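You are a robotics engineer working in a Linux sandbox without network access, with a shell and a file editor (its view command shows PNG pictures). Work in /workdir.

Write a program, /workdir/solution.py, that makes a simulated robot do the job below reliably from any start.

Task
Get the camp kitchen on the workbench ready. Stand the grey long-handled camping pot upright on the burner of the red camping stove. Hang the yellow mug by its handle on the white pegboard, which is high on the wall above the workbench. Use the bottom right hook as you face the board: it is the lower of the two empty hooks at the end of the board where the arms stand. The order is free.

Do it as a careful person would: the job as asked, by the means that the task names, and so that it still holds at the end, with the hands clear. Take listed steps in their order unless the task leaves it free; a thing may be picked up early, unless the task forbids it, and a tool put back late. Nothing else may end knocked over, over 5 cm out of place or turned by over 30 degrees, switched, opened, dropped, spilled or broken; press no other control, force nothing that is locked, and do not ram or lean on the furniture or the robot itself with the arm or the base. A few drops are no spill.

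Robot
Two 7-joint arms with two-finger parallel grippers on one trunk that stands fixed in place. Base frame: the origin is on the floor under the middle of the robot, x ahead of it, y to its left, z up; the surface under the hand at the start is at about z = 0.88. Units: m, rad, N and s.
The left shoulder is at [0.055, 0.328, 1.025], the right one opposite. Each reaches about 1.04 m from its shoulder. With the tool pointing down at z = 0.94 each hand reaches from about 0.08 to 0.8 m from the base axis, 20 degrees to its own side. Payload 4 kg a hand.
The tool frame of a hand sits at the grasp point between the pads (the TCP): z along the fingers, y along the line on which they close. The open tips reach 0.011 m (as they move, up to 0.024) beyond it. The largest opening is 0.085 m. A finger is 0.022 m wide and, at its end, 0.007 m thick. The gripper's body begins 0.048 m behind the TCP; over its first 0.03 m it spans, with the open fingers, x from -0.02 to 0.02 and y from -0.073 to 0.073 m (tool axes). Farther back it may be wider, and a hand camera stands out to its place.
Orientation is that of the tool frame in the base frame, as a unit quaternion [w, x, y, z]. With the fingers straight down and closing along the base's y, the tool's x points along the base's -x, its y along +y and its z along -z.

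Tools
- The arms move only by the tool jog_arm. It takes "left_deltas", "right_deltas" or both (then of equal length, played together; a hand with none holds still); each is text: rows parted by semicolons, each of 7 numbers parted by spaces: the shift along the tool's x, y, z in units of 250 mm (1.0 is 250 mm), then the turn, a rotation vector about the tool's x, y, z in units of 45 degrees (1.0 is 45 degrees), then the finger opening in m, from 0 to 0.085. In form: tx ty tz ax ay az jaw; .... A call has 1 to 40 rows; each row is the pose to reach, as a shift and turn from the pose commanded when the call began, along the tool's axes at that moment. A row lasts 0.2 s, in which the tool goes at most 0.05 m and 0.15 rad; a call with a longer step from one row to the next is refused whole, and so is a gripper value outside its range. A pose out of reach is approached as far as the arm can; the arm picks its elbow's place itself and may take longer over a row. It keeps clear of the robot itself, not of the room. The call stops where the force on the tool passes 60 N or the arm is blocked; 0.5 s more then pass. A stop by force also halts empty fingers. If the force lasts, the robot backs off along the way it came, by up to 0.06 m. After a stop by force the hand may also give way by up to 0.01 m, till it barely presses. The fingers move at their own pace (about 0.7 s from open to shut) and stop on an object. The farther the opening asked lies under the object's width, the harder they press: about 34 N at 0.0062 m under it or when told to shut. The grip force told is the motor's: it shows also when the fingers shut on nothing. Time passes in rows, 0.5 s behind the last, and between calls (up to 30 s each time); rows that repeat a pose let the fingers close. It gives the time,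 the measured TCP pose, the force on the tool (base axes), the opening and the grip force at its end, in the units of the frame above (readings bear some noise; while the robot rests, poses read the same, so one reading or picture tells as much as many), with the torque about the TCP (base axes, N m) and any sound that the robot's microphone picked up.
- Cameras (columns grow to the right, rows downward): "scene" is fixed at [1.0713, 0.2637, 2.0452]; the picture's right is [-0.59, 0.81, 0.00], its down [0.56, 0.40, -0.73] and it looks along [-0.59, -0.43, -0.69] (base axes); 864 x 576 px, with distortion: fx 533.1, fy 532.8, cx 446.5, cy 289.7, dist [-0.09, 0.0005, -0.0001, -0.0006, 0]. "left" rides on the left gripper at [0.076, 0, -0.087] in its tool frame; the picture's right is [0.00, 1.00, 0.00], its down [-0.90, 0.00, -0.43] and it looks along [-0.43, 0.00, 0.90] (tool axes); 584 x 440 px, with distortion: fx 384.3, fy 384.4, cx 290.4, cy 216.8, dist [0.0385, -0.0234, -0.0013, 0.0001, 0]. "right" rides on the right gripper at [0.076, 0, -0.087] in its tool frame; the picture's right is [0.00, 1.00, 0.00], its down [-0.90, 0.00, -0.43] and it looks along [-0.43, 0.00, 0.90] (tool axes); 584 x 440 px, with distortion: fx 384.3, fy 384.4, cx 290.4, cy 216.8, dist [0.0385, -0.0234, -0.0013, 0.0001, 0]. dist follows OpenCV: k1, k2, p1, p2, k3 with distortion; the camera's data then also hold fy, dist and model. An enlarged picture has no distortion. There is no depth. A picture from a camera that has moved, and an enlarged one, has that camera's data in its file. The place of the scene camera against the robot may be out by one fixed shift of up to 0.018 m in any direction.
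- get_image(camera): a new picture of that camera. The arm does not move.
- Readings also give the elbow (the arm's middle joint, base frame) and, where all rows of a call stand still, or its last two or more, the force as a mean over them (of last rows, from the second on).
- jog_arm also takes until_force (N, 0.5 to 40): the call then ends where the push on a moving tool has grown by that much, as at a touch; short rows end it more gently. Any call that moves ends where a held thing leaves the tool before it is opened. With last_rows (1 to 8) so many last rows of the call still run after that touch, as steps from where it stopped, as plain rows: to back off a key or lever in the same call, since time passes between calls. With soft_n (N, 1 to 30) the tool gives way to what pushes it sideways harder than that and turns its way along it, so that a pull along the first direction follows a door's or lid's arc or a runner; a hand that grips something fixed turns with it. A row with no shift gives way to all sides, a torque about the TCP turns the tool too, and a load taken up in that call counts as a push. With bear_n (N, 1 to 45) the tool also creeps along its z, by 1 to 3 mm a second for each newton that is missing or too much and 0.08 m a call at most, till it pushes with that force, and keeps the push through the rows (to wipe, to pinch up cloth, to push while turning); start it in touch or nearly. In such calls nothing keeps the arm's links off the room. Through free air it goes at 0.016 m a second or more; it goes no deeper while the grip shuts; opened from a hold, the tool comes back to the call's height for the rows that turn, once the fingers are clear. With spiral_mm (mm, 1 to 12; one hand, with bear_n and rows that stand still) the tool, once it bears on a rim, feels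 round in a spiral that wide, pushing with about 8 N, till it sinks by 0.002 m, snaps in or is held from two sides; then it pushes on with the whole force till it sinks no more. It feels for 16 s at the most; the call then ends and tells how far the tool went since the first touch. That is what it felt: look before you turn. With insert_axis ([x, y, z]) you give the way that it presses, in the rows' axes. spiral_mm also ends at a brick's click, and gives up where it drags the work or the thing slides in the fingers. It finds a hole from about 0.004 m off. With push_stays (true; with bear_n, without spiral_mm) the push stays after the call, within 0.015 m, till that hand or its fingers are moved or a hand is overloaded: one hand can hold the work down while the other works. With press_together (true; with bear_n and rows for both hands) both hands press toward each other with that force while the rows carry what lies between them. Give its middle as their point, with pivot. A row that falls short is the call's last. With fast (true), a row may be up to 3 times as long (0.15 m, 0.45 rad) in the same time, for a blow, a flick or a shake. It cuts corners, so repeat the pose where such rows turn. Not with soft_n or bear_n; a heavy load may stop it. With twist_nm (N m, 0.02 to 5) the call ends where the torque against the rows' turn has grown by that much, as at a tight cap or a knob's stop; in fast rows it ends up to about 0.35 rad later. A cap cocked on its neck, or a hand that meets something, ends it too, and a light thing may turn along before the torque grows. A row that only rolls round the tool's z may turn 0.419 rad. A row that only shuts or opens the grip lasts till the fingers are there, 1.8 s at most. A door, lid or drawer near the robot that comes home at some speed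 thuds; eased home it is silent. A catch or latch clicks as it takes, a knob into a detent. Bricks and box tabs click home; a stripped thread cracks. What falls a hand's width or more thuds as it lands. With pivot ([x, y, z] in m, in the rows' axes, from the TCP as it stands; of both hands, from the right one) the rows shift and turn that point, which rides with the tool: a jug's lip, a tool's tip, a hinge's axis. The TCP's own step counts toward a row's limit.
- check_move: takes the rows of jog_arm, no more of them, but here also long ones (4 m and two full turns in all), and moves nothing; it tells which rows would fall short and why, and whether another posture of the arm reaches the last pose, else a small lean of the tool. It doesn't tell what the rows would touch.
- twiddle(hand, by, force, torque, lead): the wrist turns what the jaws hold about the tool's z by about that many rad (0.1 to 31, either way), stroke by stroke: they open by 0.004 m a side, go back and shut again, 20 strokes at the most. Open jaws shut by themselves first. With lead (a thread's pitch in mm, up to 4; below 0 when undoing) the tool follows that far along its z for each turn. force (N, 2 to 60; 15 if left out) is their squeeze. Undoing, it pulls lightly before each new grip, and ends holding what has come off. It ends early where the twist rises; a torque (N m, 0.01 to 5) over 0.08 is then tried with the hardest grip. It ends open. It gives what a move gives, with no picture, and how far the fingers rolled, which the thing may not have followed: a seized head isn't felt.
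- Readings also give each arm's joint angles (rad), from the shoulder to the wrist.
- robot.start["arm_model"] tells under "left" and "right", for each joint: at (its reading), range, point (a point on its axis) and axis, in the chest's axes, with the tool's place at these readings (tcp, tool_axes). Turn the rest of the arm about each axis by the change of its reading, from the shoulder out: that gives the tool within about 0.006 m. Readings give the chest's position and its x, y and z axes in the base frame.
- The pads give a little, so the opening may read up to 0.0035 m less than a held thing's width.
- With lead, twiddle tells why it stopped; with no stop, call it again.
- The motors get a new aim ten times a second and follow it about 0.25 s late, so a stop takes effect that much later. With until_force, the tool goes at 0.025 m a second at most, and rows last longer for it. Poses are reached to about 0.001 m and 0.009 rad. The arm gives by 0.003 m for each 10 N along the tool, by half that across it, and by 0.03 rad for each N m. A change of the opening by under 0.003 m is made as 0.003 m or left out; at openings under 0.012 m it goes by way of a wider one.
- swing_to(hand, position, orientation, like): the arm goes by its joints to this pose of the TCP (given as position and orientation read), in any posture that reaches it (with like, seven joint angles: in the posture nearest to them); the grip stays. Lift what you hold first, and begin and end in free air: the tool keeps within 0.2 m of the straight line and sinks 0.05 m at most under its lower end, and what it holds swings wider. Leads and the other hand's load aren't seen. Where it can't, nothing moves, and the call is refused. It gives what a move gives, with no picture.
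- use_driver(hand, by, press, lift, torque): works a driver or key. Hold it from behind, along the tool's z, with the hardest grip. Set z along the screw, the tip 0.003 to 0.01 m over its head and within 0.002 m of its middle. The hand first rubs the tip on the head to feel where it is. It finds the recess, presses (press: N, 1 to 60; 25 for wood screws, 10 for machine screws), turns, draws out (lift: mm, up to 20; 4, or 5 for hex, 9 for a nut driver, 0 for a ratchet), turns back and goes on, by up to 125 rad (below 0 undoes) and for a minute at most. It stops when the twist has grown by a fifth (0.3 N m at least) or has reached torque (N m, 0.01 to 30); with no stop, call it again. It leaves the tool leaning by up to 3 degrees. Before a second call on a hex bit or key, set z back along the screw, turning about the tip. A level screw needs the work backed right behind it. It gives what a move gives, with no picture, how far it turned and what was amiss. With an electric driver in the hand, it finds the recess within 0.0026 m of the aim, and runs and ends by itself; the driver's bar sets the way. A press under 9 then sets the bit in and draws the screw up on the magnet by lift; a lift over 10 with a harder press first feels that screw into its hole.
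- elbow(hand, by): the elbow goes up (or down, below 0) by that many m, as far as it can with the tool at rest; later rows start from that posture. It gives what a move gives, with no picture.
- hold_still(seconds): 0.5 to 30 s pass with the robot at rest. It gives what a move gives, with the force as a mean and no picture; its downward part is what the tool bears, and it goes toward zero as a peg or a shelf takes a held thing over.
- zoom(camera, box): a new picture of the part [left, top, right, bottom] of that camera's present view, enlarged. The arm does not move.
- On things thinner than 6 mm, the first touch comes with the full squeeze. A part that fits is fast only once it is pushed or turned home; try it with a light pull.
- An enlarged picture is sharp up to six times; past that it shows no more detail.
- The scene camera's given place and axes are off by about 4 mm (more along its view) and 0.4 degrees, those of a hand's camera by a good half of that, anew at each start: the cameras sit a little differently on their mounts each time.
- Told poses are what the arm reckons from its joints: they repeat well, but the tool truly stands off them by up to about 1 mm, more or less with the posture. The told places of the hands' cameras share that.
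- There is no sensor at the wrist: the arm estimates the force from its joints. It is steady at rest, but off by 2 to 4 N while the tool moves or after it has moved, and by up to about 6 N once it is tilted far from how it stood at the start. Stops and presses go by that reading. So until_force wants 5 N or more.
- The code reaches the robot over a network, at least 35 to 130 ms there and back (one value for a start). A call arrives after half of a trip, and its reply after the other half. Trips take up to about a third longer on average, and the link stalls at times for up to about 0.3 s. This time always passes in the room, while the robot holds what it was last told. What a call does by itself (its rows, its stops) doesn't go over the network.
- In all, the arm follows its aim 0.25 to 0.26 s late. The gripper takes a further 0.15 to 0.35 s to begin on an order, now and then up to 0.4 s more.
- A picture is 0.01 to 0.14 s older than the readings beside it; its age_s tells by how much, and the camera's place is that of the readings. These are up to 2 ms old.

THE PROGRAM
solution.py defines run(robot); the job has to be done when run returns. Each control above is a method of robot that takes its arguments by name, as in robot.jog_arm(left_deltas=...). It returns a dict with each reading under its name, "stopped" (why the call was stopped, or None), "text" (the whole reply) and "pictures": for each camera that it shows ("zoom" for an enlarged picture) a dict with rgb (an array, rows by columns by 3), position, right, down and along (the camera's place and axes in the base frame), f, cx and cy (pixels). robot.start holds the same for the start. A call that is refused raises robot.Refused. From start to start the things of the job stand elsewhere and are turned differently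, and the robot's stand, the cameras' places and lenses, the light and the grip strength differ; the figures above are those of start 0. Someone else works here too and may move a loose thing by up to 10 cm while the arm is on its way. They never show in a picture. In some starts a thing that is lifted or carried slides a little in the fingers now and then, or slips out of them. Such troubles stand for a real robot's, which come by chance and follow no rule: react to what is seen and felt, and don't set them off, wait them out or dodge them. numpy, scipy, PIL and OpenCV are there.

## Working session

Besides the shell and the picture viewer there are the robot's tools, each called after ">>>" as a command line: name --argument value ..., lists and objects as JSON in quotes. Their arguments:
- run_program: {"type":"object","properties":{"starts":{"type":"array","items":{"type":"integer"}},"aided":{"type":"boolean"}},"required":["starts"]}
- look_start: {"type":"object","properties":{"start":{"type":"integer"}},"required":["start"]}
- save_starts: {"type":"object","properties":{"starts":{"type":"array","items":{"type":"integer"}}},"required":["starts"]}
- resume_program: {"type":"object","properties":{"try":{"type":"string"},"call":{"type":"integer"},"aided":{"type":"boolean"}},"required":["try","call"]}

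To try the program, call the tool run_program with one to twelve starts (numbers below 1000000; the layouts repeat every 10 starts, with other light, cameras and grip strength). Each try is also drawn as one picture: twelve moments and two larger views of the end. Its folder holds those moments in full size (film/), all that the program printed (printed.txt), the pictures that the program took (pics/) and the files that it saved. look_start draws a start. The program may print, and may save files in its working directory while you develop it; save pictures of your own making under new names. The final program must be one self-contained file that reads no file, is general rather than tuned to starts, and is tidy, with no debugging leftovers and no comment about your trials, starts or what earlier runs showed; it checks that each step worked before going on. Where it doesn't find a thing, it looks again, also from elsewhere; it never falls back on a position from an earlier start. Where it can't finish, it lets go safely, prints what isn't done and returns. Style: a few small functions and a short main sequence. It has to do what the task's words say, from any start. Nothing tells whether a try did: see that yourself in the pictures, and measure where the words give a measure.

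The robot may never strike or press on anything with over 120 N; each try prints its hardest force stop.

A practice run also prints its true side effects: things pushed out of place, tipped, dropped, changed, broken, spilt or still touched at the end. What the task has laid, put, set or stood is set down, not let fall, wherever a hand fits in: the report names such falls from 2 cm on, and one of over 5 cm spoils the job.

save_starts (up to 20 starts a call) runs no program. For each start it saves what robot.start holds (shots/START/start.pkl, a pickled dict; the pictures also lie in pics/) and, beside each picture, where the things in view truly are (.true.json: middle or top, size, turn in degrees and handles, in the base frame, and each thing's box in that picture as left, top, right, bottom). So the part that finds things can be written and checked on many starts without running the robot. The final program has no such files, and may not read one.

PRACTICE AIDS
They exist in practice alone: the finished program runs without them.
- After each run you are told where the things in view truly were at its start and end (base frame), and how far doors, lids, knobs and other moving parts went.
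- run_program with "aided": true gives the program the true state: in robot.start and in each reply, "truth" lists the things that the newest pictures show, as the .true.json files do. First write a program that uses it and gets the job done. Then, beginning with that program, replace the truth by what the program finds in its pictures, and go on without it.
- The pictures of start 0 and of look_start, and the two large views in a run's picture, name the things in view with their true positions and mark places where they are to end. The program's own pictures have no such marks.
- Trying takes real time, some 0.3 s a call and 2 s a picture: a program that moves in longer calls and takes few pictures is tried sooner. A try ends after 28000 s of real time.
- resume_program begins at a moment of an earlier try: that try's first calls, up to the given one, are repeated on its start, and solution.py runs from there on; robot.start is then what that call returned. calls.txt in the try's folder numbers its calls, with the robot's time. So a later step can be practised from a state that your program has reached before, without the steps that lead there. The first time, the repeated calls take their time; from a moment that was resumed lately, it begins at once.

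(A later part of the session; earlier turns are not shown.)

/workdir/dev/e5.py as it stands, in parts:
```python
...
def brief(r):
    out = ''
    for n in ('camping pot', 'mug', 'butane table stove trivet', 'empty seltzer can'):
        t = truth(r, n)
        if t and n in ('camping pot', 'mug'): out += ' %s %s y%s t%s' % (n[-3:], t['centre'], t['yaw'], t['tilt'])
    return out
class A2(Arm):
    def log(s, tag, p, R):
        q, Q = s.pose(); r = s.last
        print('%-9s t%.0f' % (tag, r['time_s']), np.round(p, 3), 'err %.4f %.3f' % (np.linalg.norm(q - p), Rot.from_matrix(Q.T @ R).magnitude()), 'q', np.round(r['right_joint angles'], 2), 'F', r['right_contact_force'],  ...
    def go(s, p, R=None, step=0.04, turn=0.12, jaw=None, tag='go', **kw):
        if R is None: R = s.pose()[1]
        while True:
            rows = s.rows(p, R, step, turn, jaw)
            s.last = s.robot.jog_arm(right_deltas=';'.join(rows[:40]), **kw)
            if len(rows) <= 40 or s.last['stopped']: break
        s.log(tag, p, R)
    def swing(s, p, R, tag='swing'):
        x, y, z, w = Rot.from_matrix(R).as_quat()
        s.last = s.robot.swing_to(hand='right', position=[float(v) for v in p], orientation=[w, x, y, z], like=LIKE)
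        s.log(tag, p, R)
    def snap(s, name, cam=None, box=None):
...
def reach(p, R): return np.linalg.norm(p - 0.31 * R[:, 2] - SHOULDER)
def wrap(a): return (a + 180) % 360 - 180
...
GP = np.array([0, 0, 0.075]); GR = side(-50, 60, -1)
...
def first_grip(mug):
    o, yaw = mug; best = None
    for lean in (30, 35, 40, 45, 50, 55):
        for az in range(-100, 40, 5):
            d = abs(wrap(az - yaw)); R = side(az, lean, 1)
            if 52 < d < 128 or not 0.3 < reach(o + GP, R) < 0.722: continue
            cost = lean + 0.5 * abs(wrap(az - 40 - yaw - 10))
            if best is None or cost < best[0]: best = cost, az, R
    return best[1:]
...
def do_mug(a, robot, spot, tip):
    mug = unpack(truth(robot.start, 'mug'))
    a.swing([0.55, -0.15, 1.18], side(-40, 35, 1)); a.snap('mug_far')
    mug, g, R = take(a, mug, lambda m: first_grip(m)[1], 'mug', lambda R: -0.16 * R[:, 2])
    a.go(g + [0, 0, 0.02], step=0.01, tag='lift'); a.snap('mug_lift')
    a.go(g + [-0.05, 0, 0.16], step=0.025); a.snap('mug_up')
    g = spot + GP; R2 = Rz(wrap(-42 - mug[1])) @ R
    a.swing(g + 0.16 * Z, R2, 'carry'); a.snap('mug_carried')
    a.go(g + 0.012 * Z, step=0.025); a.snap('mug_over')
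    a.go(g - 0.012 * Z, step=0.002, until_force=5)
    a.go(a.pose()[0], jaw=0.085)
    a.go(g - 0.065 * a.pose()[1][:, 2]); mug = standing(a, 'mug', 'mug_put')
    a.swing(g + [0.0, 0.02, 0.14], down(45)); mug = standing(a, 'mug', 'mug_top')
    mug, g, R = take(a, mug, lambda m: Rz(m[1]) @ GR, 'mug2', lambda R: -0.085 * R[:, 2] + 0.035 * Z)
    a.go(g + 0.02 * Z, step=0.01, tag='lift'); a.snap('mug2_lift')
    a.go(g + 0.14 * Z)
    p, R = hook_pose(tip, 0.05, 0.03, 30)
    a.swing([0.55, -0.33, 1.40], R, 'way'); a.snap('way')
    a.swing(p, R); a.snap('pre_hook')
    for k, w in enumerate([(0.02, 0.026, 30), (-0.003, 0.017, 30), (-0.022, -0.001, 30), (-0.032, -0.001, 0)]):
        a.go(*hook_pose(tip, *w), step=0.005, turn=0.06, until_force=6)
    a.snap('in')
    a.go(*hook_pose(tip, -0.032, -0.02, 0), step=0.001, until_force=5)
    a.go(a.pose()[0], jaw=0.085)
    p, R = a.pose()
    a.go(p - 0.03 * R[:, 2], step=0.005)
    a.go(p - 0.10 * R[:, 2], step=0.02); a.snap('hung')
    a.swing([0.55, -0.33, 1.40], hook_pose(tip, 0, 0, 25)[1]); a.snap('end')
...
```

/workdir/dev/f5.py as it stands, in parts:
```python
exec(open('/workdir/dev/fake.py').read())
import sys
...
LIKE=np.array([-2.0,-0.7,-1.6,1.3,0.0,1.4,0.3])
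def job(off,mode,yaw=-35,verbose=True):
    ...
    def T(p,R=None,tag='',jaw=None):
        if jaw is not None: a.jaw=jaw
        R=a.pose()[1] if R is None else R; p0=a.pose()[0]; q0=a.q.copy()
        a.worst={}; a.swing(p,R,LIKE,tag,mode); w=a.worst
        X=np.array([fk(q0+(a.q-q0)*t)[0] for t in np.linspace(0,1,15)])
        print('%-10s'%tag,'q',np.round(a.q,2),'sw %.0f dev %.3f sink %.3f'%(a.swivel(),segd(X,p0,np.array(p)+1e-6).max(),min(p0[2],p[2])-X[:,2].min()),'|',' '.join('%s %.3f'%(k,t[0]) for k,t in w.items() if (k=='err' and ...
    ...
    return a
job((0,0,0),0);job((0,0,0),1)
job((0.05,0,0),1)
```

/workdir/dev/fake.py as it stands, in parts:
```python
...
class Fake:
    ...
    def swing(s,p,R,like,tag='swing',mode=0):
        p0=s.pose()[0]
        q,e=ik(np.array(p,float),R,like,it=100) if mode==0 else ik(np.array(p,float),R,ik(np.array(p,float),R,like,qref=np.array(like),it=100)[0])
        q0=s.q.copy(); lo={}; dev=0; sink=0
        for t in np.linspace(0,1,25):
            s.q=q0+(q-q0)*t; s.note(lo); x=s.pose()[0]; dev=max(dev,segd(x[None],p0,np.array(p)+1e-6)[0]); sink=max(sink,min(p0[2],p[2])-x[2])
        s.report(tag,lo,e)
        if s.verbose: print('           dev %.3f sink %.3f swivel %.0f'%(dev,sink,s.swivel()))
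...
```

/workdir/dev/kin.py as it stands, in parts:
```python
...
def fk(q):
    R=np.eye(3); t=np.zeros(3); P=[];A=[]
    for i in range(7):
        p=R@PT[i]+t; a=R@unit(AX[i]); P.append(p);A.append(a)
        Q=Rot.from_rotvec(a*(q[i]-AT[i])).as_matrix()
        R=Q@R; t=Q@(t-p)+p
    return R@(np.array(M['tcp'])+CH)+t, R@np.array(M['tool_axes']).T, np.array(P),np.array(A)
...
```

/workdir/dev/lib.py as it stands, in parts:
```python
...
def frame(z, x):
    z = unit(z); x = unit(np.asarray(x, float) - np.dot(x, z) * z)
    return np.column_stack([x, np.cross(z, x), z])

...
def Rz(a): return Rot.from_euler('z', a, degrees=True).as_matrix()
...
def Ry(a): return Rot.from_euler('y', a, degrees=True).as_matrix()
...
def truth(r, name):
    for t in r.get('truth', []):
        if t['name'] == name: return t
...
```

```bash
cd /workdir; cat > dev/post.py <<'EOF'
SHOULDER = np.array([0.055, -0.328, 1.025])
Z = np.array([0, 0, 1.0])
UPPER, FORE, HAND = 0.421, 0.314, 0.309
LIMITS = np.array([3.05, 2.2, 3.05, 2.53, 3.05, 2.04, 3.05])
def posture(p, R):
    """Joint angles for a pose, with the elbow on the room's side, or None if it is out of reach."""
    wrist = p - HAND * R[:, 2] - SHOULDER
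    cos = (wrist @ wrist - UPPER ** 2 - FORE ** 2) / (2 * UPPER * FORE)
    if abs(cos) > 0.96:
        return None
    bend = np.arccos(cos)
    lean = np.arctan2(FORE * np.sin(bend), UPPER + FORE * cos)
    for swivel in (50, 40, 60, 30, 70):
        upper = frame(wrist, -Z) @ Rz(-swivel) @ Ry(-np.degrees(lean))
        a, b, c = Rot.from_matrix(Rz(180) @ upper @ Rz(180)).as_euler('ZYZ')
        d, e, f = Rot.from_matrix((upper @ Ry(np.degrees(bend))).T @ R @ Rz(180)).as_euler('ZYZ')
        q = np.array([a, -b, -c, bend, -d, e, -f])
        if np.all(np.abs(q) < LIMITS - 0.06):
            return q
EOF
cat > dev/f7.py <<'EOF'
exec(open('/workdir/dev/fake.py').read()); exec(open('/workdir/dev/post.py').read())
src=open('/workdir/dev/f5.py').read().split('\n',1)[1].replace("a.swing(p,R,LIKE,tag,mode)","L=posture(np.array(p,float),R); print('NONE ' if L is None else '%.3f '%np.linalg.norm(fk(L)[0]-p),end=''); a.swing(p,R,LIKE if L is None else L,tag,mode)").replace("job((0,0,0),0);job((0,0,0),1)","job((0,0,0),0);job((0.05,-0.1,0),0)").replace("job((0.05,0,0),1)","job((0.05,0,0),0)")
exec(src)
EOF
python3 dev/f7.py
```

```text
0.015            q [-2.13 -0.53 -1.58  1.27 -0.55  1.82  0.4 ] sw 50 dev 0.006 sink 0.000 | 
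0.019 burner view q [-2.61 -0.62 -1.77  1.19 -0.62  1.77  1.02] sw 50 dev 0.007 sink 0.000 | 
0.014 pot view   q [-1.85 -0.55 -1.57  1.33 -0.56  1.77 -0.19] sw 50 dev 0.019 sink 0.000 | 
0.014 pot pre    q [-1.71 -0.66 -1.68  1.53 -0.65  1.54 -0.32] sw 50 dev 0.005 sink 0.000 | 
pot        q [-1.73 -0.74 -1.75  1.7  -0.75  1.36 -0.23] elbow [ 0.09 -0.04  1.33] lim 0.57  
           q [-1.72 -0.6  -1.65  1.38 -0.61  1.68 -0.37] elbow [ 0.09 -0.09  1.37] lim 0.36  
0.017 over       q [-2.43 -0.61 -1.68  1.36 -0.61  1.68  1.  ] sw 50 dev 0.025 sink 0.000 | 
           q [-2.42 -0.64 -1.69  1.45 -0.63  1.59  1.03] elbow [ 0.24 -0.15  1.36] lim 0.40  
           q [-2.5  -0.57 -1.69  1.15 -0.6   1.86  0.95] elbow [ 0.24 -0.18  1.38] lim 0.18  
0.014 up         q [-1.75 -0.62 -1.72  1.31  0.18  1.34  1.95] sw 50 dev 0.016 sink 0.009 | 
0.014 survey0    q [-1.67 -0.71 -1.74  1.62  1.29  1.1  -0.16] sw 50 dev 0.049 sink 0.000 | 
0.013 survey1    q [-1.75 -0.49 -1.65  1.03  0.93  1.22  0.48] sw 50 dev 0.007 sink 0.000 | 
0.016 survey2    q [-2.14 -0.7  -1.89  1.09  1.08  1.25  0.24] sw 50 dev 0.006 sink 0.000 | 
0.016 fine40     q [-2.19 -0.48 -1.76  0.86  0.66  1.06  0.63] sw 50 dev 0.009 sink 0.000 | 
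0.014 fine0      q [-2.09 -0.65 -1.6   1.75  2.11  0.81 -0.73] sw 50 dev 0.059 sink 0.000 | 
0.014 survey0    q [-1.67 -0.71 -1.74  1.62  1.29  1.1  -0.16] sw 50 dev 0.022 sink 0.000 | 
0.015            q [-1.83 -0.61 -1.78  1.15 -0.17  1.39 -0.84] sw 50 dev 0.075 sink 0.000 | 
0.019 mug hi     q [-2.37 -0.98 -2.19  0.42 -0.25  1.59 -1.02] sw 51 dev 0.027 sink 0.000 | 
mug        q [-2.43 -1.1  -2.22  0.65 -0.3   1.24 -0.98] elbow [ 0.34 -0.07  1.21] lim 0.45  
           q [-2.46 -0.93 -2.2   0.43 -0.26  1.57 -0.92] elbow [ 0.31 -0.1   1.27] lim 0.40  
0.007 carry      q [-0.98 -0.56 -0.9   1.97 -0.72  1.    0.52] sw 50 dev 0.073 sink 0.000 | upper/mast 0.021 fore/mast 0.026
set        q [-1.26 -0.36 -1.54  2.36 -1.08  0.32  0.83] elbow [ 0.   -0.19  1.42] lim 0.17  body/stove 0.037
           q [-0.87 -0.5  -1.03  2.32 -0.85  0.6   0.63] elbow [-0.08 -0.18  1.39] lim 0.19  
0.014 turn       q [-1.78 -0.59 -1.59  1.46 -0.59  1.66  1.09] sw 50 dev 0.028 sink 0.000 | 
0.017 mug2 hi    q [-1.76 -1.04 -2.12  1.04  0.12  1.89  1.21] sw 50 dev 0.018 sink 0.000 | 
           q [-1.75 -1.07 -2.12  1.16  0.09  1.77  1.17] elbow [0.11 0.04 1.22] lim 0.22  
mug2       q [-1.74 -1.06 -2.11  1.4   0.09  1.54  1.16] elbow [0.11 0.04 1.23] lim 0.35  
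           q [-1.74 -0.88 -2.03  1.23  0.24  1.78  1.32] elbow [ 0.1  -0.    1.29] lim 0.27  
0.014 way        q [-1.7  -0.65 -1.68  1.49  1.1   1.05  0.  ] sw 50 dev 0.020 sink 0.000 | 
0.015 pre        q [-2.11 -0.53 -1.69  1.09  0.9   0.85  0.43] sw 50 dev 0.015 sink 0.000 | mug/hooks 0.036
thread     q [-2.13 -0.51 -1.67  1.14  0.92  0.78  0.4 ] elbow [ 0.16 -0.15  1.39] lim 0.92  mug/hooks 0.010
thread     q [-2.15 -0.5  -1.65  1.19  0.94  0.72  0.36] elbow [ 0.16 -0.15  1.39] lim 0.91  mug/hooks -0.004 tips/hooks 0.022
thread     q [-2.15 -0.52 -1.62  1.26  0.97  0.65  0.29] elbow [ 0.17 -0.15  1.39] lim 0.90  mug/hooks -0.002 tips/hooks 0.005
thread     q [-2.7  -1.41 -0.68  1.69  0.7  -0.49 -0.31] elbow [ 0.43 -0.15  1.09] lim 0.35  tips/hooks 0.004 mug/hooks 0.004 tips/board 0.013 mug/board 0.019 tips/wall 0.028 wrist/cabinet 0.029 mug/wall 0.034 upper/stove 0.040
           q [-2.52 -1.54 -0.63  1.95  0.74 -0.53 -0.27] elbow [ 0.4  -0.08  1.03] lim 0.39  tips/board 0.026 wrist/cabinet 0.029 tips/hooks 0.029 upper/stove 0.040
0.014 way        q [-1.7  -0.65 -1.68  1.49  1.1   1.05  0.  ] sw 50 dev 0.030 sink 0.004 | wrist/cabinet 0.024 body/cabinet 0.039
0.015            q [-2.13 -0.53 -1.58  1.27 -0.55  1.82  0.4 ] sw 50 dev 0.006 sink 0.000 | 
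0.020 burner view q [-2.99 -0.77 -1.78  0.9  -0.81  1.91  1.14] sw 60 dev 0.026 sink 0.000 | lim 0.067
0.016 pot view   q [-2.18 -0.56 -1.62  1.28 -0.57  1.78  0.06] sw 50 dev 0.023 sink 0.000 | lim 0.067
0.015 pot pre    q [-1.96 -0.65 -1.66  1.55 -0.65  1.53 -0.05] sw 50 dev 0.006 sink 0.000 | 
pot        q [-1.98 -0.74 -1.74  1.72 -0.75  1.35  0.04] elbow [ 0.16 -0.06  1.33] lim 0.57  
           q [-1.97 -0.6  -1.64  1.4  -0.6   1.68 -0.1 ] elbow [ 0.14 -0.1   1.37] lim 0.36  
0.020 over       q [-2.83 -0.68 -1.86  1.13 -0.66  1.74  1.11] sw 50 dev 0.025 sink 0.000 | 
           q [-2.81 -0.7  -1.87  1.23 -0.67  1.65  1.14] elbow [ 0.32 -0.23  1.34] lim 0.24  
           q [-2.92 -0.65 -1.88  0.89 -0.67  1.93  1.05] elbow [ 0.31 -0.26  1.36] lim 0.11  
0.014 up         q [-1.75 -0.62 -1.72  1.31  0.18  1.34  1.95] sw 50 dev 0.025 sink 0.008 | lim 0.111
0.014 survey0    q [-1.67 -0.71 -1.74  1.62  1.29  1.1  -0.16] sw 50 dev 0.049 sink 0.000 | 
0.013 survey1    q [-1.75 -0.49 -1.65  1.03  0.93  1.22  0.48] sw 50 dev 0.007 sink 0.000 | 
0.016 survey2    q [-2.14 -0.7  -1.89  1.09  1.08  1.25  0.24] sw 50 dev 0.006 sink 0.000 | 
0.018 fine40     q [-2.56 -0.51 -1.87  0.76  0.46  0.9   0.75] sw 50 dev 0.030 sink 0.000 | 
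0.016 fine0      q [-2.47 -0.69 -1.73  1.61  2.29  0.73 -0.98] sw 50 dev 0.086 sink -0.000 | 
0.014 survey0    q [-1.67 -0.71 -1.74  1.62  1.29  1.1  -0.16] sw 50 dev 0.043 sink 0.000 | 
0.014            q [-1.69 -0.63 -1.75  1.27 -0.    1.22 -0.97] sw 50 dev 0.057 sink 0.000 | 
0.018 mug hi     q [-2.27 -0.93 -2.1   0.86 -0.15  1.16 -0.96] sw 50 dev 0.022 sink 0.000 | 
mug        q [-2.48 -1.1  -2.18  0.83 -0.22  0.94 -0.93] elbow [ 0.35 -0.09  1.21] lim 0.57  
           q [-2.45 -0.89 -2.14  0.73 -0.17  1.2  -0.83] elbow [ 0.3  -0.11  1.29] lim 0.58  
0.008 carry      q [-1.4  -0.58 -0.8   2.13 -1.15  1.09  1.23] sw 50 dev 0.009 sink 0.000 | 
set        q [-1.84 -0.5  -1.47  2.51 -1.81  0.82  1.97] elbow [ 0.11 -0.13  1.39] lim 0.02  body/stove 0.033
           q [-1.35 -0.43 -0.95  2.51 -1.5   0.74  1.73] elbow [ 0.01 -0.16  1.41] lim 0.02 ERR 0.005 body/stove 0.036
0.015 turn       q [-2.08 -0.6  -1.62  1.43 -0.6   1.66  1.35] sw 50 dev 0.049 sink 0.000 | lim 0.020
0.017 mug2 hi    q [-1.82 -0.98 -2.05  1.29  0.17  1.61  1.3 ] sw 50 dev 0.028 sink 0.000 | 
           q [-1.83 -1.01 -2.07  1.38  0.15  1.5   1.26] elbow [0.14 0.02 1.24] lim 0.49  
mug2       q [-1.86 -1.02 -2.06  1.57  0.15  1.28  1.25] elbow [0.15 0.02 1.24] lim 0.61  
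           q [-1.84 -0.83 -1.96  1.4   0.29  1.52  1.41] elbow [ 0.13 -0.02  1.31] lim 0.52  
0.013 way        q [-1.71 -0.62 -1.59  1.58  1.16  0.93 -0.05] sw 50 dev 0.017 sink 0.000 | 
0.017 pre        q [-2.46 -0.56 -1.8   0.99  0.74  0.66  0.51] sw 50 dev 0.025 sink 0.000 | mug/hooks 0.036
thread     q [-2.52 -0.55 -1.8   1.02  0.74  0.6   0.5 ] elbow [ 0.23 -0.19  1.38] lim 0.54  mug/hooks 0.010
thread     q [-2.55 -0.55 -1.8   1.05  0.74  0.54  0.48] elbow [ 0.24 -0.19  1.38] lim 0.50  mug/hooks -0.004 tips/hooks 0.022
thread     q [-2.56 -0.57 -1.76  1.12  0.75  0.46  0.42] elbow [ 0.25 -0.19  1.38] lim 0.49  mug/hooks -0.002 tips/hooks 0.005
thread     q [-2.9  -1.34 -0.86  1.46  0.4  -0.39 -0.07] elbow [ 0.46 -0.22  1.12] lim 0.16  tips/hooks 0.004 mug/hooks 0.004 tips/board 0.013 mug/board 0.019 tips/wall 0.028 wrist/cabinet 0.029 mug/wall 0.034
           q [-2.72 -1.48 -0.8   1.79  0.39 -0.49 -0.04] elbow [ 0.44 -0.15  1.06] lim 0.19  tips/board 0.026 wrist/cabinet 0.029 tips/hooks 0.029
0.013 way        q [-1.71 -0.62 -1.59  1.58  1.16  0.93 -0.05] sw 50 dev 0.034 sink 0.015 | wrist/cabinet 0.030 body/cabinet 0.035
0.015            q [-2.13 -0.53 -1.58  1.27 -0.55  1.82  0.4 ] sw 50 dev 0.006 sink 0.000 | 
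0.020 burner view q [-2.77 -0.68 -1.91  0.99 -0.66  1.82  0.93] sw 50 dev 0.012 sink 0.000 | 
0.016 pot view   q [-2.06 -0.59 -1.72  1.18 -0.6   1.81 -0.2 ] sw 50 dev 0.018 sink 0.000 | 
0.016 pot pre    q [-1.89 -0.7  -1.78  1.4  -0.68  1.57 -0.31] sw 50 dev 0.005 sink 0.000 | 
pot        q [-1.89 -0.78 -1.84  1.56 -0.76  1.39 -0.23] elbow [ 0.14 -0.04  1.32] lim 0.53  
           q [-1.92 -0.65 -1.77  1.24 -0.64  1.72 -0.36] elbow [ 0.14 -0.08  1.36] lim 0.32  
0.019 over       q [-2.59 -0.67 -1.83  1.18 -0.65  1.73  0.93] sw 50 dev 0.022 sink 0.000 | 
           q [-2.56 -0.69 -1.83  1.28 -0.66  1.64  0.96] elbow [ 0.28 -0.17  1.35] lim 0.36  
           q [-2.67 -0.63 -1.84  0.95 -0.65  1.91  0.87] elbow [ 0.28 -0.2   1.36] lim 0.13  
0.014 up         q [-1.75 -0.62 -1.72  1.31  0.18  1.34  1.95] sw 50 dev 0.023 sink 0.009 | lim 0.127
0.014 survey0    q [-1.67 -0.71 -1.74  1.62  1.29  1.1  -0.16] sw 50 dev 0.049 sink 0.000 | 
0.013 survey1    q [-1.75 -0.49 -1.65  1.03  0.93  1.22  0.48] sw 50 dev 0.007 sink 0.000 | 
0.016 survey2    q [-2.14 -0.7  -1.89  1.09  1.08  1.25  0.24] sw 50 dev 0.006 sink 0.000 | 
0.018 fine40     q [-2.44 -0.55 -1.96  0.64  0.61  1.12  0.68] sw 50 dev 0.017 sink 0.000 | 
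0.015 fine0      q [-2.24 -0.7  -1.73  1.6   2.02  0.79 -0.66] sw 50 dev 0.058 sink 0.000 | 
0.014 survey0    q [-1.67 -0.71 -1.74  1.62  1.29  1.1  -0.16] sw 50 dev 0.022 sink 0.000 | 
0.014            q [-1.69 -0.63 -1.75  1.27 -0.    1.22 -0.97] sw 50 dev 0.057 sink 0.000 | 
0.018 mug hi     q [-2.34 -1.07 -2.21  0.39 -0.1   1.48 -1.12] sw 51 dev 0.041 sink 0.000 | 
mug        q [-2.49 -1.21 -2.24  0.46 -0.14  1.22 -1.1 ] elbow [ 0.36 -0.08  1.17] lim 0.39  
           q [-2.5  -1.03 -2.24  0.28 -0.12  1.52 -1.  ] elbow [ 0.34 -0.1   1.24] lim 0.25  
0.008 carry      q [-1.09 -0.57 -0.97  2.06 -0.99  0.81  0.77] sw 50 dev 0.082 sink -0.000 | upper/mast 0.019 fore/mast 0.024
set        q [-1.5  -0.53 -1.62  2.42 -1.95  0.49  1.69] elbow [ 0.03 -0.11  1.39] lim 0.11  body/stove 0.033
           q [-0.68 -0.15 -1.16  2.43 -1.71 -0.05  1.46] elbow [ 0.   -0.29  1.44] lim 0.10  body/stove 0.035
0.015 turn       q [-1.98 -0.63 -1.72  1.31 -0.63  1.69  1.09] sw 50 dev 0.134 sink 0.000 | lim 0.099
0.017 mug2 hi    q [-1.89 -1.09 -2.15  0.88  0.13  1.92  1.26] sw 50 dev 0.021 sink 0.000 | lim 0.124
           q [-1.87 -1.11 -2.16  1.01  0.11  1.8   1.21] elbow [0.16 0.04 1.21] lim 0.19  
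mug2       q [-1.86 -1.09 -2.14  1.27  0.11  1.57  1.2 ] elbow [0.15 0.03 1.21] lim 0.32  
           q [-1.87 -0.92 -2.08  1.09  0.24  1.79  1.37] elbow [ 0.15 -0.    1.27] lim 0.25  
0.014 way        q [-1.7  -0.65 -1.68  1.49  1.1   1.05  0.  ] sw 50 dev 0.015 sink 0.000 | 
0.017 pre        q [-2.33 -0.59 -1.86  0.9   0.83  0.89  0.48] sw 50 dev 0.019 sink 0.000 | mug/hooks 0.036
thread     q [-2.35 -0.57 -1.85  0.96  0.84  0.82  0.46] elbow [ 0.21 -0.16  1.38] lim 0.70  mug/hooks 0.010
thread     q [-2.37 -0.56 -1.83  1.01  0.86  0.76  0.42] elbow [ 0.21 -0.16  1.38] lim 0.69  mug/hooks -0.004 tips/hooks 0.022
thread     q [-2.36 -0.57 -1.79  1.1   0.89  0.69  0.35] elbow [ 0.22 -0.16  1.38] lim 0.69  mug/hooks -0.002 tips/hooks 0.005
thread     q [-2.72 -1.41 -0.73  1.53  0.83 -0.35 -0.46] elbow [ 0.44 -0.15  1.09] lim 0.33  tips/hooks 0.004 mug/hooks 0.004 tips/board 0.013 mug/board 0.019 tips/wall 0.028 wrist/cabinet 0.029 mug/wall 0.034
           q [-2.54 -1.55 -0.68  1.8   0.84 -0.41 -0.42] elbow [ 0.4  -0.09  1.03] lim 0.36  tips/board 0.026 wrist/cabinet 0.029 tips/hooks 0.029
0.014 way        q [-1.7  -0.65 -1.68  1.49  1.1   1.05  0.  ] sw 50 dev 0.025 sink 0.000 | wrist/cabinet 0.026 body/cabinet 0.033
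```

```bash
cd /workdir; python3 - <<'EOF'
s=open('dev/e5.py').read()
s=s.replace("""        s.last = s.robot.swing_to(hand='right', position=[float(v) for v in p], orientation=[w, x, y, z], like=LIKE)
        s.log(tag, p, R)""","""        like = posture(np.array(p, float), R)
        if like is None: print('NO POSTURE'); like = LIKE
        try:
            s.last = s.robot.swing_to(hand='right', position=[float(v) for v in p], orientation=[w, x, y, z], like=[float(v) for v in like])
            s.log(tag, p, R)
        except s.robot.Refused as e:
            print('REFUSED', e); s.go(p, R, tag=tag + '-jog')""")
s=s.replace("not 0.3 < reach(o + GP, R) < 0.722","posture(o + GP, R) is None or posture(o + GP + [-0.05, 0, 0.16], R) is None")
s=s.replace("wrap(-42 - mug[1])","wrap(-45 - mug[1])")
s=s.replace("    t = truth(r, n)\n","    t = truth(r, n)\n")
open('dev/e5.py','w').write(s)
EOF
cat dev/lib.py dev/post.py dev/e5.py > solution.py
```

```text
(no output)
```

>>> run_program --starts '[3,5]' --aided true

```text
start 3: the program ran to its end; ended at 27 s after 18 calls; force stops 0; side effects: none; picture: runs/007_start3/film.png
truly, at the start (base frame, m): camping pot middle [0.474, -0.12, 0.923], turned 110.0 degrees; butane table stove trivet top [0.565, -0.41, 0.983], turned 180.0 degrees; mug middle [0.83, -0.139, 0.936], turned -90.0 degrees; bottom right pegboard hook top [0.682, -0.571, 1.553], turned 180.0 degrees; butane table stove knob middle [0.405, -0.271, 0.918], turned to 0.0 degrees (shut 0.0, open 180.0); butane canister middle [0.403, -0.41, 0.922], turned 180.0 degrees; butane table stove canister lock middle [0.383, -0.472, 0.936], slid to 0.0 (shut 0.0, open 0.016); felt pads drawer middle [0.331, -0.562, 1.278],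 slid to 0.0 (shut 0.0, open 0.105); chalk drawer middle [0.434, -0.562, 1.278], slid to 0.0 (shut 0.0, open 0.105); butane table stove middle [0.52, -0.41, 0.931], turned 180.0 degrees; shims drawer middle [0.228, -0.562, 1.278], slid to 0.0 (shut 0.0, open 0.105); rivets drawer middle [0.331, -0.562, 1.346], slid to 0.0 (shut 0.0, open 0.105); eyelets drawer middle [0.434, -0.562, 1.346], slid to 0.0 (shut 0.0, open 0.105); cotters drawer middle [0.228, -0.562, 1.346], slid to 0.0 (shut 0.0, open 0.105); empty seltzer can middle [0.63, -0.16, 0.941], turned -20.0 degrees; wire nuts drawer middle [0.331, -0.562, 1.414], slid to 0.0 (shut 0.0, open 0.105)
truly, at the end (base frame, m): camping pot middle [0.479, -0.106, 0.923], turned 120.0 degrees; butane table stove trivet top [0.565, -0.41, 0.983], turned 180.0 degrees; mug middle [0.83, -0.139, 0.936], turned -90.0 degrees; bottom right pegboard hook top [0.682, -0.571, 1.553], turned 180.0 degrees; butane table stove middle [0.52, -0.41, 0.931], turned 180.0 degrees; butane canister middle [0.403, -0.41, 0.922], turned 180.0 degrees; butane table stove knob middle [0.405, -0.271, 0.918], turned to 0.0 degrees (shut 0.0, open 180.0); empty seltzer can middle [0.63, -0.16, 0.941], turned -20.0 degrees; butane table stove canister lock middle [0.383, -0.472, 0.936], slid to 0.0 (shut 0.0, open 0.016); can crusher ram middle [0.8, -0.25, 1.108], slid to 0.115 (shut 0.0, open 0.115); can crusher lever middle [0.781, -0.329, 1.231], turned to 88.0 degrees (shut 0.0, open 88.0); label printer print button middle [0.775, -0.46, 0.958], slid to -0.0 (shut 0.0, open 0.002); chalk drawer middle [0.434, -0.562, 1.278], slid to 0.0 (shut 0.0, open 0.105); empty seltzer can middle [0.63, -0.08, 0.941], turned -90.0 degrees; label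 printer middle [0.8, -0.448, 0.917], turned -180.0 degrees; eyelets drawer middle [0.434, -0.562, 1.346], slid to 0.0 (shut 0.0, open 0.105)
truly, parts that move: butane table stove knob turns from 0 (shut) to 180 (open) degrees: 0 at the start, 0 to 0 on the way, 0 at the end; butane table stove canister lock slides from 0 (shut) to 16 (open) mm: 0 at the start, 0 to 0 on the way, 0 at the end; felt pads drawer slides from 0 (shut) to 105 (open) mm: 0 at the start, 0 to 0 on the way, 0 at the end; chalk drawer slides from 0 (shut) to 105 (open) mm: 0 at the start, 0 to 0 on the way, 0 at the end; shims drawer slides from 0 (shut) to 105 (open) mm: 0 at the start, 0 to 0 on the way, 0 at the end; rivets drawer slides from 0 (shut) to 105 (open) mm: 0 at the start, 0 to 0 on the way, 0 at the end; eyelets drawer slides from 0 (shut) to 105 (open) mm: 0 at the start, 0 to 0 on the way, 0 at the end; cotters drawer slides from 0 (shut) to 105 (open) mm: 0 at the start, 0 to 0 on the way, 0 at the end
ng     t12 [ 0.525 -0.36   1.133] err 0.0006 0.002 q [-2.62 -0.62 -1.8   1.1  -0.62  1.83  0.94] F [-1.9, -2.0, 0.0] w 0.0852  pot [0.474, -0.12, 0.923] y110.0 t0 mug [0.83, -0.139, 0.936] y-90.0 t0 
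   snap 2 burner  pot [0.474, -0.12, 0.923] y110.0 t0 mug [0.83, -0.139, 0.936] y-90.0 t0
swing     t16 [ 0.466 -0.154  1.132] err 0.0005 0.002 q [-2.06 -0.6  -1.69  1.19 -0.62  1.82 -0.18] F [0.2, -0.8, -0.1] w 0.0852  pot [0.474, -0.12, 0.923] y110.0 t0 mug [0.83, -0.139, 0.936] y-90.0 t0 
   snap 3 pot_hi  pot [0.474, -0.12, 0.923] y110.0 t0 mug [0.83, -0.139, 0.936] y-90.0 t0
go        t17 [ 0.447 -0.073  1.018] err 0.0005 0.005 q [-1.87 -0.75 -1.71  1.42 -0.74  1.59 -0.25] F [-0.2, -0.6, 0.6] w 0.04  pot [0.474, -0.12, 0.923] y110.0 t0 mug [0.83, -0.139, 0.936] y-90.0 t0 
   snap 4 pot_pre  pot [0.474, -0.12, 0.923] y110.0 t0 mug [0.83, -0.139, 0.936] y-90.0 t0
go        t21 [ 0.447 -0.073  0.948] err 0.0003 0.002 q [-1.87 -0.82 -1.77  1.56 -0.81  1.43 -0.19] F [0.7, -1.1, -0.3] w 0.04  pot [0.474, -0.12, 0.923] y110.0 t0 mug [0.83, -0.139, 0.936] y-90.0 t0 
   snap 5 pot_at  pot [0.474, -0.12, 0.923] y110.0 t0 mug [0.83, -0.139, 0.936] y-90.0 t0
go        t22 [ 0.447 -0.073  0.948] err 0.0016 0.021 q [-1.87 -0.83 -1.77  1.54 -0.8   1.45 -0.21] F [-1.2, -1.6, 2.0] w 0.0052  pot [0.482, -0.11, 0.924] y118.0 t1 mug [0.83, -0.139, 0.936] y-90.0 t0 
   snap 6 pot_shut  pot [0.482, -0.11, 0.924] y118.0 t1 mug [0.83, -0.139, 0.936] y-90.0 t0
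lift      t24 [ 0.447 -0.073  1.088] err 0.0371 0.023 q [-1.88 -0.72 -1.7   1.35 -0.71  1.65 -0.28] F [-1.1, 0.0, -0.5] w 0.0  pot [0.479, -0.106, 0.923] y120.0 t0 mug [0.83, -0.139, 0.936] y-90.0 t0 STOP stopped in row 5 (right hand): the held thing left the tool; the commanded pose is now the measured one
   snap 7 pot_lift  pot [0.479, -0.106, 0.923] y120.0 t0 mug [0.83, -0.139, 0.936] y-90.0 t0
carry     t26 [ 0.541 -0.345  1.086] err 0.0007 0.007 q [-2.63 -0.61 -1.97  1.18 -0.56  1.68  0.87] F [0.0, -0.2, -0.9] w 0.0  pot [0.479, -0.106, 0.923] y120.0 t0 mug [0.83, -0.139, 0.936] y-90.0 t0 
   snap 8 pot_over  pot [0.479, -0.106, 0.923] y120.0 t0 mug [0.83, -0.139, 0.936] y-90.0 t0
FAILED pot lost {'name': 'camping pot', 'centre': [0.479, -0.106, 0.923], 'size': [0.14, 0.247, 0.086], 'yaw': 120.0, 'tilt': 0, 'foot_top_z': [0.88, 0.966]}
   snap 9 fail_scene  pot [0.479, -0.106, 0.923] y120.0 t0 mug [0.83, -0.139, 0.936] y-90.0 t0
   snap 10 fail  pot [0.479, -0.106, 0.923] y120.0 t0 mug [0.83, -0.139, 0.936] y-90.0 t0

start 5: the program ran to its end; ended at 135 s after 89 calls; force stops 0; side effects: none; picture: runs/007_start5/film.png
truly, at the start (base frame, m): camping pot middle [0.474, -0.22, 0.923], turned 110.0 degrees; butane table stove trivet top [0.565, -0.51, 0.983], turned 180.0 degrees; mug middle [0.83, -0.239, 0.936], turned -90.0 degrees; bottom right pegboard hook top [0.682, -0.671, 1.553], turned 180.0 degrees; butane table stove knob middle [0.405, -0.371, 0.918], turned to 0.0 degrees (shut 0.0, open 180.0); butane canister middle [0.403, -0.51, 0.922], turned 180.0 degrees; butane table stove canister lock middle [0.383, -0.572, 0.936], slid to 0.0 (shut 0.0, open 0.016); butane table stove middle [0.52, -0.51, 0.931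], turned 180.0 degrees; empty seltzer can middle [0.63, -0.26, 0.941], turned -20.0 degrees; empty seltzer can middle [0.63, -0.18, 0.941], turned -90.0 degrees; felt pads drawer middle [0.331, -0.662, 1.278], slid to 0.0 (shut 0.0, open 0.105); chalk drawer middle [0.434, -0.662, 1.278], slid to 0.0 (shut 0.0, open 0.105); shims drawer middle [0.228, -0.662, 1.278], slid to 0.0 (shut 0.0, open 0.105); rivets drawer middle [0.331, -0.662, 1.346], slid to 0.0 (shut 0.0, open 0.105); eyelets drawer middle [0.434, -0.662, 1.346], slid to 0.0 (shut 0.0, open 0.105); cotters drawer middle [0.228, -0.662, 1.346], slid to 0.0 (shut 0.0, open 0.105)
truly, at the end (base frame, m): camping pot middle [0.585, -0.46, 1.026], turned 158.0 degrees; mug middle [0.686, -0.666, 1.509], turned -170.0 degrees; bottom right pegboard hook top [0.682, -0.671, 1.553], turned 180.0 degrees; can crusher lever middle [0.781, -0.429, 1.231], turned to 88.0 degrees (shut 0.0, open 88.0); fuses drawer middle [0.434, -0.662, 1.414], slid to 0.0 (shut 0.0, open 0.105); eyelets drawer middle [0.434, -0.662, 1.346], slid to 0.0 (shut 0.0, open 0.105); screws drawer middle [0.434, -0.662, 1.482], slid to 0.0 (shut 0.0, open 0.105); chalk drawer middle [0.434, -0.662, 1.278], slid to 0.0 (shut 0.0, open 0.105); braces drawer middle [0.434, -0.662, 1.55], slid to 0.0 (shut 0.0, open 0.105); can crusher ram middle [0.8, -0.35, 1.108], slid to 0.115 (shut 0.0, open 0.115); wire nuts drawer middle [0.331, -0.662, 1.414], slid to 0.0 (shut 0.0, open 0.105); rivets drawer middle [0.331, -0.662, 1.346], slid to 0.0 (shut 0.0, open 0.105); anchors drawer middle [0.331, -0.662, 1.482], slid to 0.0 (shut 0.0, open 0.105); small nuts drawer middle [0.434, -0.662, 1.618], slid to 0.0 (shut 0.0, open 0.105); felt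 pads drawer middle [0.331, -0.662, 1.278], slid to 0.0 (shut 0.0, open 0.105); knobs drawer middle [0.331, -0.662, 1.55], slid to 0.0 (shut 0.0, open 0.105)
truly, parts that move: butane table stove knob turns from 0 (shut) to 180 (open) degrees: 0 at the start, 0 to 0 on the way, 0 at the end; butane table stove canister lock slides from 0 (shut) to 16 (open) mm: 0 at the start, 0 to 0 on the way, 0 at the end; felt pads drawer slides from 0 (shut) to 105 (open) mm: 0 at the start, 0 to 0 on the way, 0 at the end; chalk drawer slides from 0 (shut) to 105 (open) mm: 0 at the start, 0 to 0 on the way, 0 at the end; shims drawer slides from 0 (shut) to 105 (open) mm: 0 at the start, 0 to 0 on the way, 0 at the end; rivets drawer slides from 0 (shut) to 105 (open) mm: 0 at the start, 0 to 0 on the way, 0 at the end; eyelets drawer slides from 0 (shut) to 105 (open) mm: 0 at the start, 0 to 0 on the way, 0 at the end; cotters drawer slides from 0 (shut) to 105 (open) mm: 0 at the start, 0 to 0 on the way, 0 at the end
.99  0.7   0.66  0.52] F [2.4, 0.4, -2.6] w 0.0796  pot [0.585, -0.46, 1.026] y158.0 t0 mug [0.684, -0.558, 1.554] y-90.0 t90 
   snap 34 pre_hook  pot [0.585, -0.46, 1.026] y158.0 t0 mug [0.684, -0.558, 1.554] y-90.0 t90
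go        t116 [ 0.657 -0.578  1.534] err 0.0004 0.003 q [-2.51 -0.56 -1.77  1.01  0.69  0.59  0.53] F [5.1, 2.9, -2.8] w 0.0796  pot [0.585, -0.46, 1.026] y158.0 t0 mug [0.684, -0.588, 1.55] y-90.0 t90 
go        t117 [ 0.657 -0.601  1.525] err 0.0009 0.006 q [-2.55 -0.56 -1.77  1.05  0.69  0.52  0.52] F [2.7, 1.2, -2.8] w 0.0796  pot [0.585, -0.46, 1.026] y158.0 t0 mug [0.685, -0.611, 1.541] y-89.0 t90 
go        t119 [ 0.657 -0.62   1.507] err 0.0011 0.006 q [-2.56 -0.59 -1.72  1.12  0.69  0.45  0.45] F [4.5, 0.4, -0.6] w 0.0796  pot [0.585, -0.46, 1.026] y158.0 t0 mug [0.683, -0.63, 1.523] y-90.0 t90 
go        t122 [ 0.657 -0.666  1.497] err 0.0011 0.010 q [-2.88 -1.3  -0.9   1.45  0.33 -0.38  0.05] F [2.9, 3.6, -0.7] w 0.0796  pot [0.585, -0.46, 1.026] y158.0 t0 mug [0.686, -0.666, 1.516] y55.0 t90 
   snap 35 in  pot [0.585, -0.46, 1.026] y158.0 t0 mug [0.686, -0.666, 1.516] y54.0 t90
go        t125 [ 0.657 -0.666  1.478] err 0.0122 0.005 q [-2.87 -1.31 -0.91  1.46  0.34 -0.36  0.05] F [4.2, 0.6, -0.3] w 0.0796  pot [0.585, -0.46, 1.026] y158.0 t0 mug [0.684, -0.666, 1.509] y-63.0 t90 STOP stopped in row 10 (right hand): the force on the tool changed by as much as was asked; the commanded pose now lies on the row's line, as far along as the tool got
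go        t126 [ 0.657 -0.666  1.49 ] err 0.0004 0.000 q [-2.87 -1.3  -0.91  1.46  0.34 -0.36  0.05] F [2.7, 2.8, 2.2] w 0.0853  pot [0.585, -0.46, 1.026] y158.0 t0 mug [0.686, -0.666, 1.509] y-170.0 t91 
go        t128 [ 0.642 -0.646  1.474] err 0.0005 0.000 q [-2.82 -1.35 -0.89  1.57  0.33 -0.4   0.06] F [2.0, -0.8, 3.6] w 0.0853  pot [0.585, -0.46, 1.026] y158.0 t0 mug [0.686, -0.666, 1.509] y-170.0 t91 
go        t129 [ 0.607 -0.599  1.435] err 0.0004 0.000 q [-2.69 -1.43 -0.86  1.78  0.32 -0.47  0.09] F [0.4, 0.5, 1.5] w 0.0853  pot [0.585, -0.46, 1.026] y158.0 t0 mug [0.686, -0.666, 1.509] y-170.0 t91 
   snap 36 hung  pot [0.585, -0.46, 1.026] y158.0 t0 mug [0.686, -0.666, 1.509] y-170.0 t91
swing     t135 [ 0.55 -0.33  1.4 ] err 0.0006 0.002 q [-1.7  -0.69 -1.65  1.55  1.18  1.01 -0.05] F [4.2, 0.7, 1.2] w 0.0853  pot [0.585, -0.46, 1.026] y158.0 t0 mug [0.686, -0.666, 1.509] y-170.0 t91 
   snap 37 end  pot [0.585, -0.46, 1.026] y158.0 t0 mug [0.686, -0.666, 1.509] y-170.0 t91
```

```bash
cd /workdir; for s in 3 5; do grep -v snap runs/007_start$s/printed.txt | sed 's/pot \[[^]]*\] y[-0-9.]* t[0-9]*//' | cut -c1-215 | tail -n +14; done
```

```text
swing     t39 [ 0.52 -0.25  1.2 ] err 0.0002 0.004 q [-1.74 -0.63 -1.71  1.31  0.18  1.34  1.96] F [1.0, -0.4, -1.4] w 0.0399   mug [0.83, -0.239, 0.936] y-90.0 t0 
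go        t41 [ 0.52 -0.25  1.2 ] err 0.0004 0.003 q [-1.74 -0.63 -1.71  1.31  0.17  1.34  1.96] F [1.5, 0.1, -0.9] w 0.0853   mug [0.83, -0.239, 0.936] y-90.0 t0 
REFUSED it found no way there; nothing moved
swing-jog t45 [ 0.54 -0.3   1.38] err 0.0005 0.005 q [-1.79 -1.31 -0.98  1.63  0.03  0.56  0.73] F [0.7, -0.3, -0.4] w 0.0853   mug [0.83, -0.239, 0.936] y-90.0 t0 
swing     t48 [ 0.52 -0.34  1.54] err 0.0005 0.004 q [-1.74 -0.51 -1.6   1.03  0.88  1.2   0.49] F [1.6, 0.3, 0.3] w 0.0853   mug [0.83, -0.239, 0.936] y-90.0 t0 
swing     t50 [ 0.58 -0.38  1.47] err 0.0005 0.004 q [-2.05 -0.61 -1.91  1.21  1.2   1.2   0.17] F [2.6, 0.5, -0.2] w 0.0853   mug [0.83, -0.239, 0.936] y-90.0 t0 
swing     t53 [ 0.641 -0.545  1.557] err 0.0004 0.001 q [-2.62 -0.5  -1.97  0.68  0.46  0.97  0.77] F [2.5, -0.5, -0.7] w 0.0853   mug [0.83, -0.239, 0.936] y-90.0 t0 
REFUSED it found no way there; nothing moved
swing-jog t56 [ 0.641 -0.564  1.486] err 0.0018 0.008 q [-2.48 -1.13 -1.04  1.52  0.68 -0.11  0.03] F [3.3, 1.5, 2.0] w 0.0853   mug [0.83, -0.239, 0.936] y-90.0 t0 
swing     t60 [ 0.54 -0.3   1.38] err 0.0004 0.004 q [-1.7  -0.65 -1.84  1.62  1.36  1.18 -0.18] F [2.1, -0.5, 0.2] w 0.0853   mug [0.83, -0.239, 0.936] y-90.0 t0 
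swing     t66 [ 0.55 -0.15  1.18] err 0.0002 0.003 q [-1.82 -0.63 -1.74  1.15 -0.19  1.39 -0.82] F [0.5, -1.7, 0.1] w 0.0853   mug [0.83, -0.239, 0.936] y-90.0 t0 
swing     t69 [ 0.76  -0.161  1.094] err 0.0008 0.004 q [-2.49 -0.97 -2.07  0.52 -0.4   1.47 -0.84] F [2.1, -0.1, 0.2] w 0.0853   mug [0.83, -0.239, 0.936] y-90.0 t0 
go        t70 [ 0.801 -0.196  1.016] err 0.0012 0.005 q [-2.54 -1.05 -2.13  0.62 -0.41  1.28 -0.8 ] F [-0.2, 0.0, 1.4] w 0.0853   mug [0.83, -0.239, 0.936] y-90.0 t0 
go        t73 [ 0.83  -0.22   0.963] err 0.0009 0.002 q [-2.6  -1.13 -2.13  0.61 -0.45  1.19 -0.79] F [0.6, -0.6, 0.1] w 0.0853   mug [0.83, -0.239, 0.936] y-90.0 t0 
go        t75 [ 0.83  -0.22   0.963] err 0.0010 0.002 q [-2.6  -1.13 -2.13  0.61 -0.45  1.2  -0.79] F [2.0, 0.8, 2.9] w 0.0796   mug [0.831, -0.238, 0.936] y-90.0 t0 
lift      t76 [ 0.83  -0.22   0.983] err 0.0027 0.003 q [-2.62 -1.12 -2.13  0.56 -0.45  1.24 -0.79] F [0.9, -0.7, -2.0] w 0.0796   mug [0.83, -0.239, 0.952] y-90.0 t0 
go        t78 [ 0.78  -0.22   1.123] err 0.0009 0.000 q [-2.63 -0.95 -2.11  0.41 -0.41  1.52 -0.75] F [2.8, 0.3, -3.1] w 0.0796   mug [0.78, -0.238, 1.095] y-90.0 t0 
carry     t84 [ 0.459 -0.258  1.115] err 0.0007 0.006 q [-1.38 -0.53 -0.93  1.96 -0.82  1.05  0.74] F [2.6, 0.4, -1.8] w 0.0796   mug [0.472, -0.271, 1.086] y-45.0 t0 
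go        t86 [ 0.459 -0.258  0.967] err 0.0013 0.000 q [-1.62 -0.38 -1.47  2.32 -1.18  0.49  1.11] F [2.5, 0.6, -1.4] w 0.0796   mug [0.471, -0.272, 0.937] y-45.0 t0 
go        t88 [ 0.459 -0.258  0.943] err 0.0138 0.006 q [-1.69 -0.37 -1.55  2.34 -1.25  0.45  1.18] F [3.0, 1.1, -2.3] w 0.0796   mug [0.473, -0.271, 0.928] y-45.0 t0 STOP stopped in row 7 (right hand): the force on
go        t89 [ 0.459 -0.258  0.957] err 0.0010 0.000 q [-1.69 -0.37 -1.55  2.34 -1.25  0.45  1.18] F [-0.3, 1.2, 0.6] w 0.0853   mug [0.473, -0.272, 0.928] y-45.0 t0 
go        t90 [ 0.422 -0.262  1.008] err 0.0006 0.003 q [-1.24 -0.46 -1.01  2.31 -0.96  0.65  0.92] F [0.0, 0.2, 2.0] w 0.0853   mug [0.473, -0.272, 0.928] y-45.0 t0 
swing     t94 [ 0.459 -0.238  1.095] err 0.0003 0.002 q [-2.1  -0.58 -1.61  1.41 -0.58  1.68  1.19] F [0.5, -1.4, -2.9] w 0.0853   mug [0.473, -0.272, 0.928] y-45.0 t0 
swing     t97 [ 0.466 -0.185  1.032] err 0.0004 0.003 q [-1.97 -1.03 -2.05  1.14  0.12  1.76  1.29] F [0.7, -2.5, -2.2] w 0.0853   mug [0.473, -0.272, 0.928] y-45.0 t0 
go        t98 [ 0.464 -0.202  0.987] err 0.0007 0.003 q [-1.96 -1.07 -2.05  1.25  0.08  1.64  1.25] F [4.6, -0.6, -3.5] w 0.0853   mug [0.473, -0.272, 0.928] y-45.0 t0 
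go        t102 [ 0.459 -0.258  0.955] err 0.0011 0.004 q [-1.97 -1.06 -2.05  1.45  0.09  1.44  1.25] F [3.7, -0.7, -2.2] w 0.0853   mug [0.473, -0.272, 0.928] y-45.0 t0 
go        t103 [ 0.459 -0.258  0.955] err 0.0005 0.009 q [-1.97 -1.07 -2.05  1.45  0.09  1.43  1.24] F [1.2, -2.7, -1.2] w 0.0796   mug [0.473, -0.271, 0.928] y-45.0 t0 
lift      t104 [ 0.459 -0.258  0.975] err 0.0008 0.003 q [-1.96 -1.04 -2.03  1.44  0.11  1.46  1.26] F [3.2, -0.6, -6.0] w 0.0796   mug [0.472, -0.272, 0.948] y-45.0 t0 
go        t106 [ 0.459 -0.258  1.095] err 0.0007 0.002 q [-1.96 -0.88 -1.96  1.29  0.23  1.66  1.4 ] F [1.4, -1.4, -6.4] w 0.0796   mug [0.472, -0.272, 1.068] y-45.0 t0 
way       t111 [ 0.55 -0.33  1.4 ] err 0.0003 0.004 q [-1.7  -0.68 -1.63  1.49  1.05  1.02  0.03] F [2.3, -1.3, -0.9] w 0.0796   mug [0.577, -0.34, 1.417] y-90.0 t90 
swing     t114 [ 0.657 -0.548  1.538] err 0.0002 0.005 q [-2.46 -0.57 -1.77  0.99  0.7   0.66  0.52] F [2.4, 0.4, -2.6] w 0.0796   mug [0.684, -0.558, 1.554] y-90.0 t90 
go        t116 [ 0.657 -0.578  1.534] err 0.0004 0.003 q [-2.51 -0.56 -1.77  1.01  0.69  0.59  0.53] F [5.1, 2.9, -2.8] w 0.0796   mug [0.684, -0.588, 1.55] y-90.0 t90 
go        t117 [ 0.657 -0.601  1.525] err 0.0009 0.006 q [-2.55 -0.56 -1.77  1.05  0.69  0.52  0.52] F [2.7, 1.2, -2.8] w 0.0796   mug [0.685, -0.611, 1.541] y-89.0 t90 
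go        t119 [ 0.657 -0.62   1.507] err 0.0011 0.006 q [-2.56 -0.59 -1.72  1.12  0.69  0.45  0.45] F [4.5, 0.4, -0.6] w 0.0796   mug [0.683, -0.63, 1.523] y-90.0 t90 
go        t122 [ 0.657 -0.666  1.497] err 0.0011 0.010 q [-2.88 -1.3  -0.9   1.45  0.33 -0.38  0.05] F [2.9, 3.6, -0.7] w 0.0796   mug [0.686, -0.666, 1.516] y55.0 t90 
go        t125 [ 0.657 -0.666  1.478] err 0.0122 0.005 q [-2.87 -1.31 -0.91  1.46  0.34 -0.36  0.05] F [4.2, 0.6, -0.3] w 0.0796   mug [0.684, -0.666, 1.509] y-63.0 t90 STOP stopped in row 10 (right hand): the force
go        t126 [ 0.657 -0.666  1.49 ] err 0.0004 0.000 q [-2.87 -1.3  -0.91  1.46  0.34 -0.36  0.05] F [2.7, 2.8, 2.2] w 0.0853   mug [0.686, -0.666, 1.509] y-170.0 t91 
go        t128 [ 0.642 -0.646  1.474] err 0.0005 0.000 q [-2.82 -1.35 -0.89  1.57  0.33 -0.4   0.06] F [2.0, -0.8, 3.6] w 0.0853   mug [0.686, -0.666, 1.509] y-170.0 t91 
go        t129 [ 0.607 -0.599  1.435] err 0.0004 0.000 q [-2.69 -1.43 -0.86  1.78  0.32 -0.47  0.09] F [0.4, 0.5, 1.5] w 0.0853   mug [0.686, -0.666, 1.509] y-170.0 t91 
swing     t135 [ 0.55 -0.33  1.4 ] err 0.0006 0.002 q [-1.7  -0.69 -1.65  1.55  1.18  1.01 -0.05] F [4.2, 0.7, 1.2] w 0.0853   mug [0.686, -0.666, 1.509] y-170.0 t91 
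```

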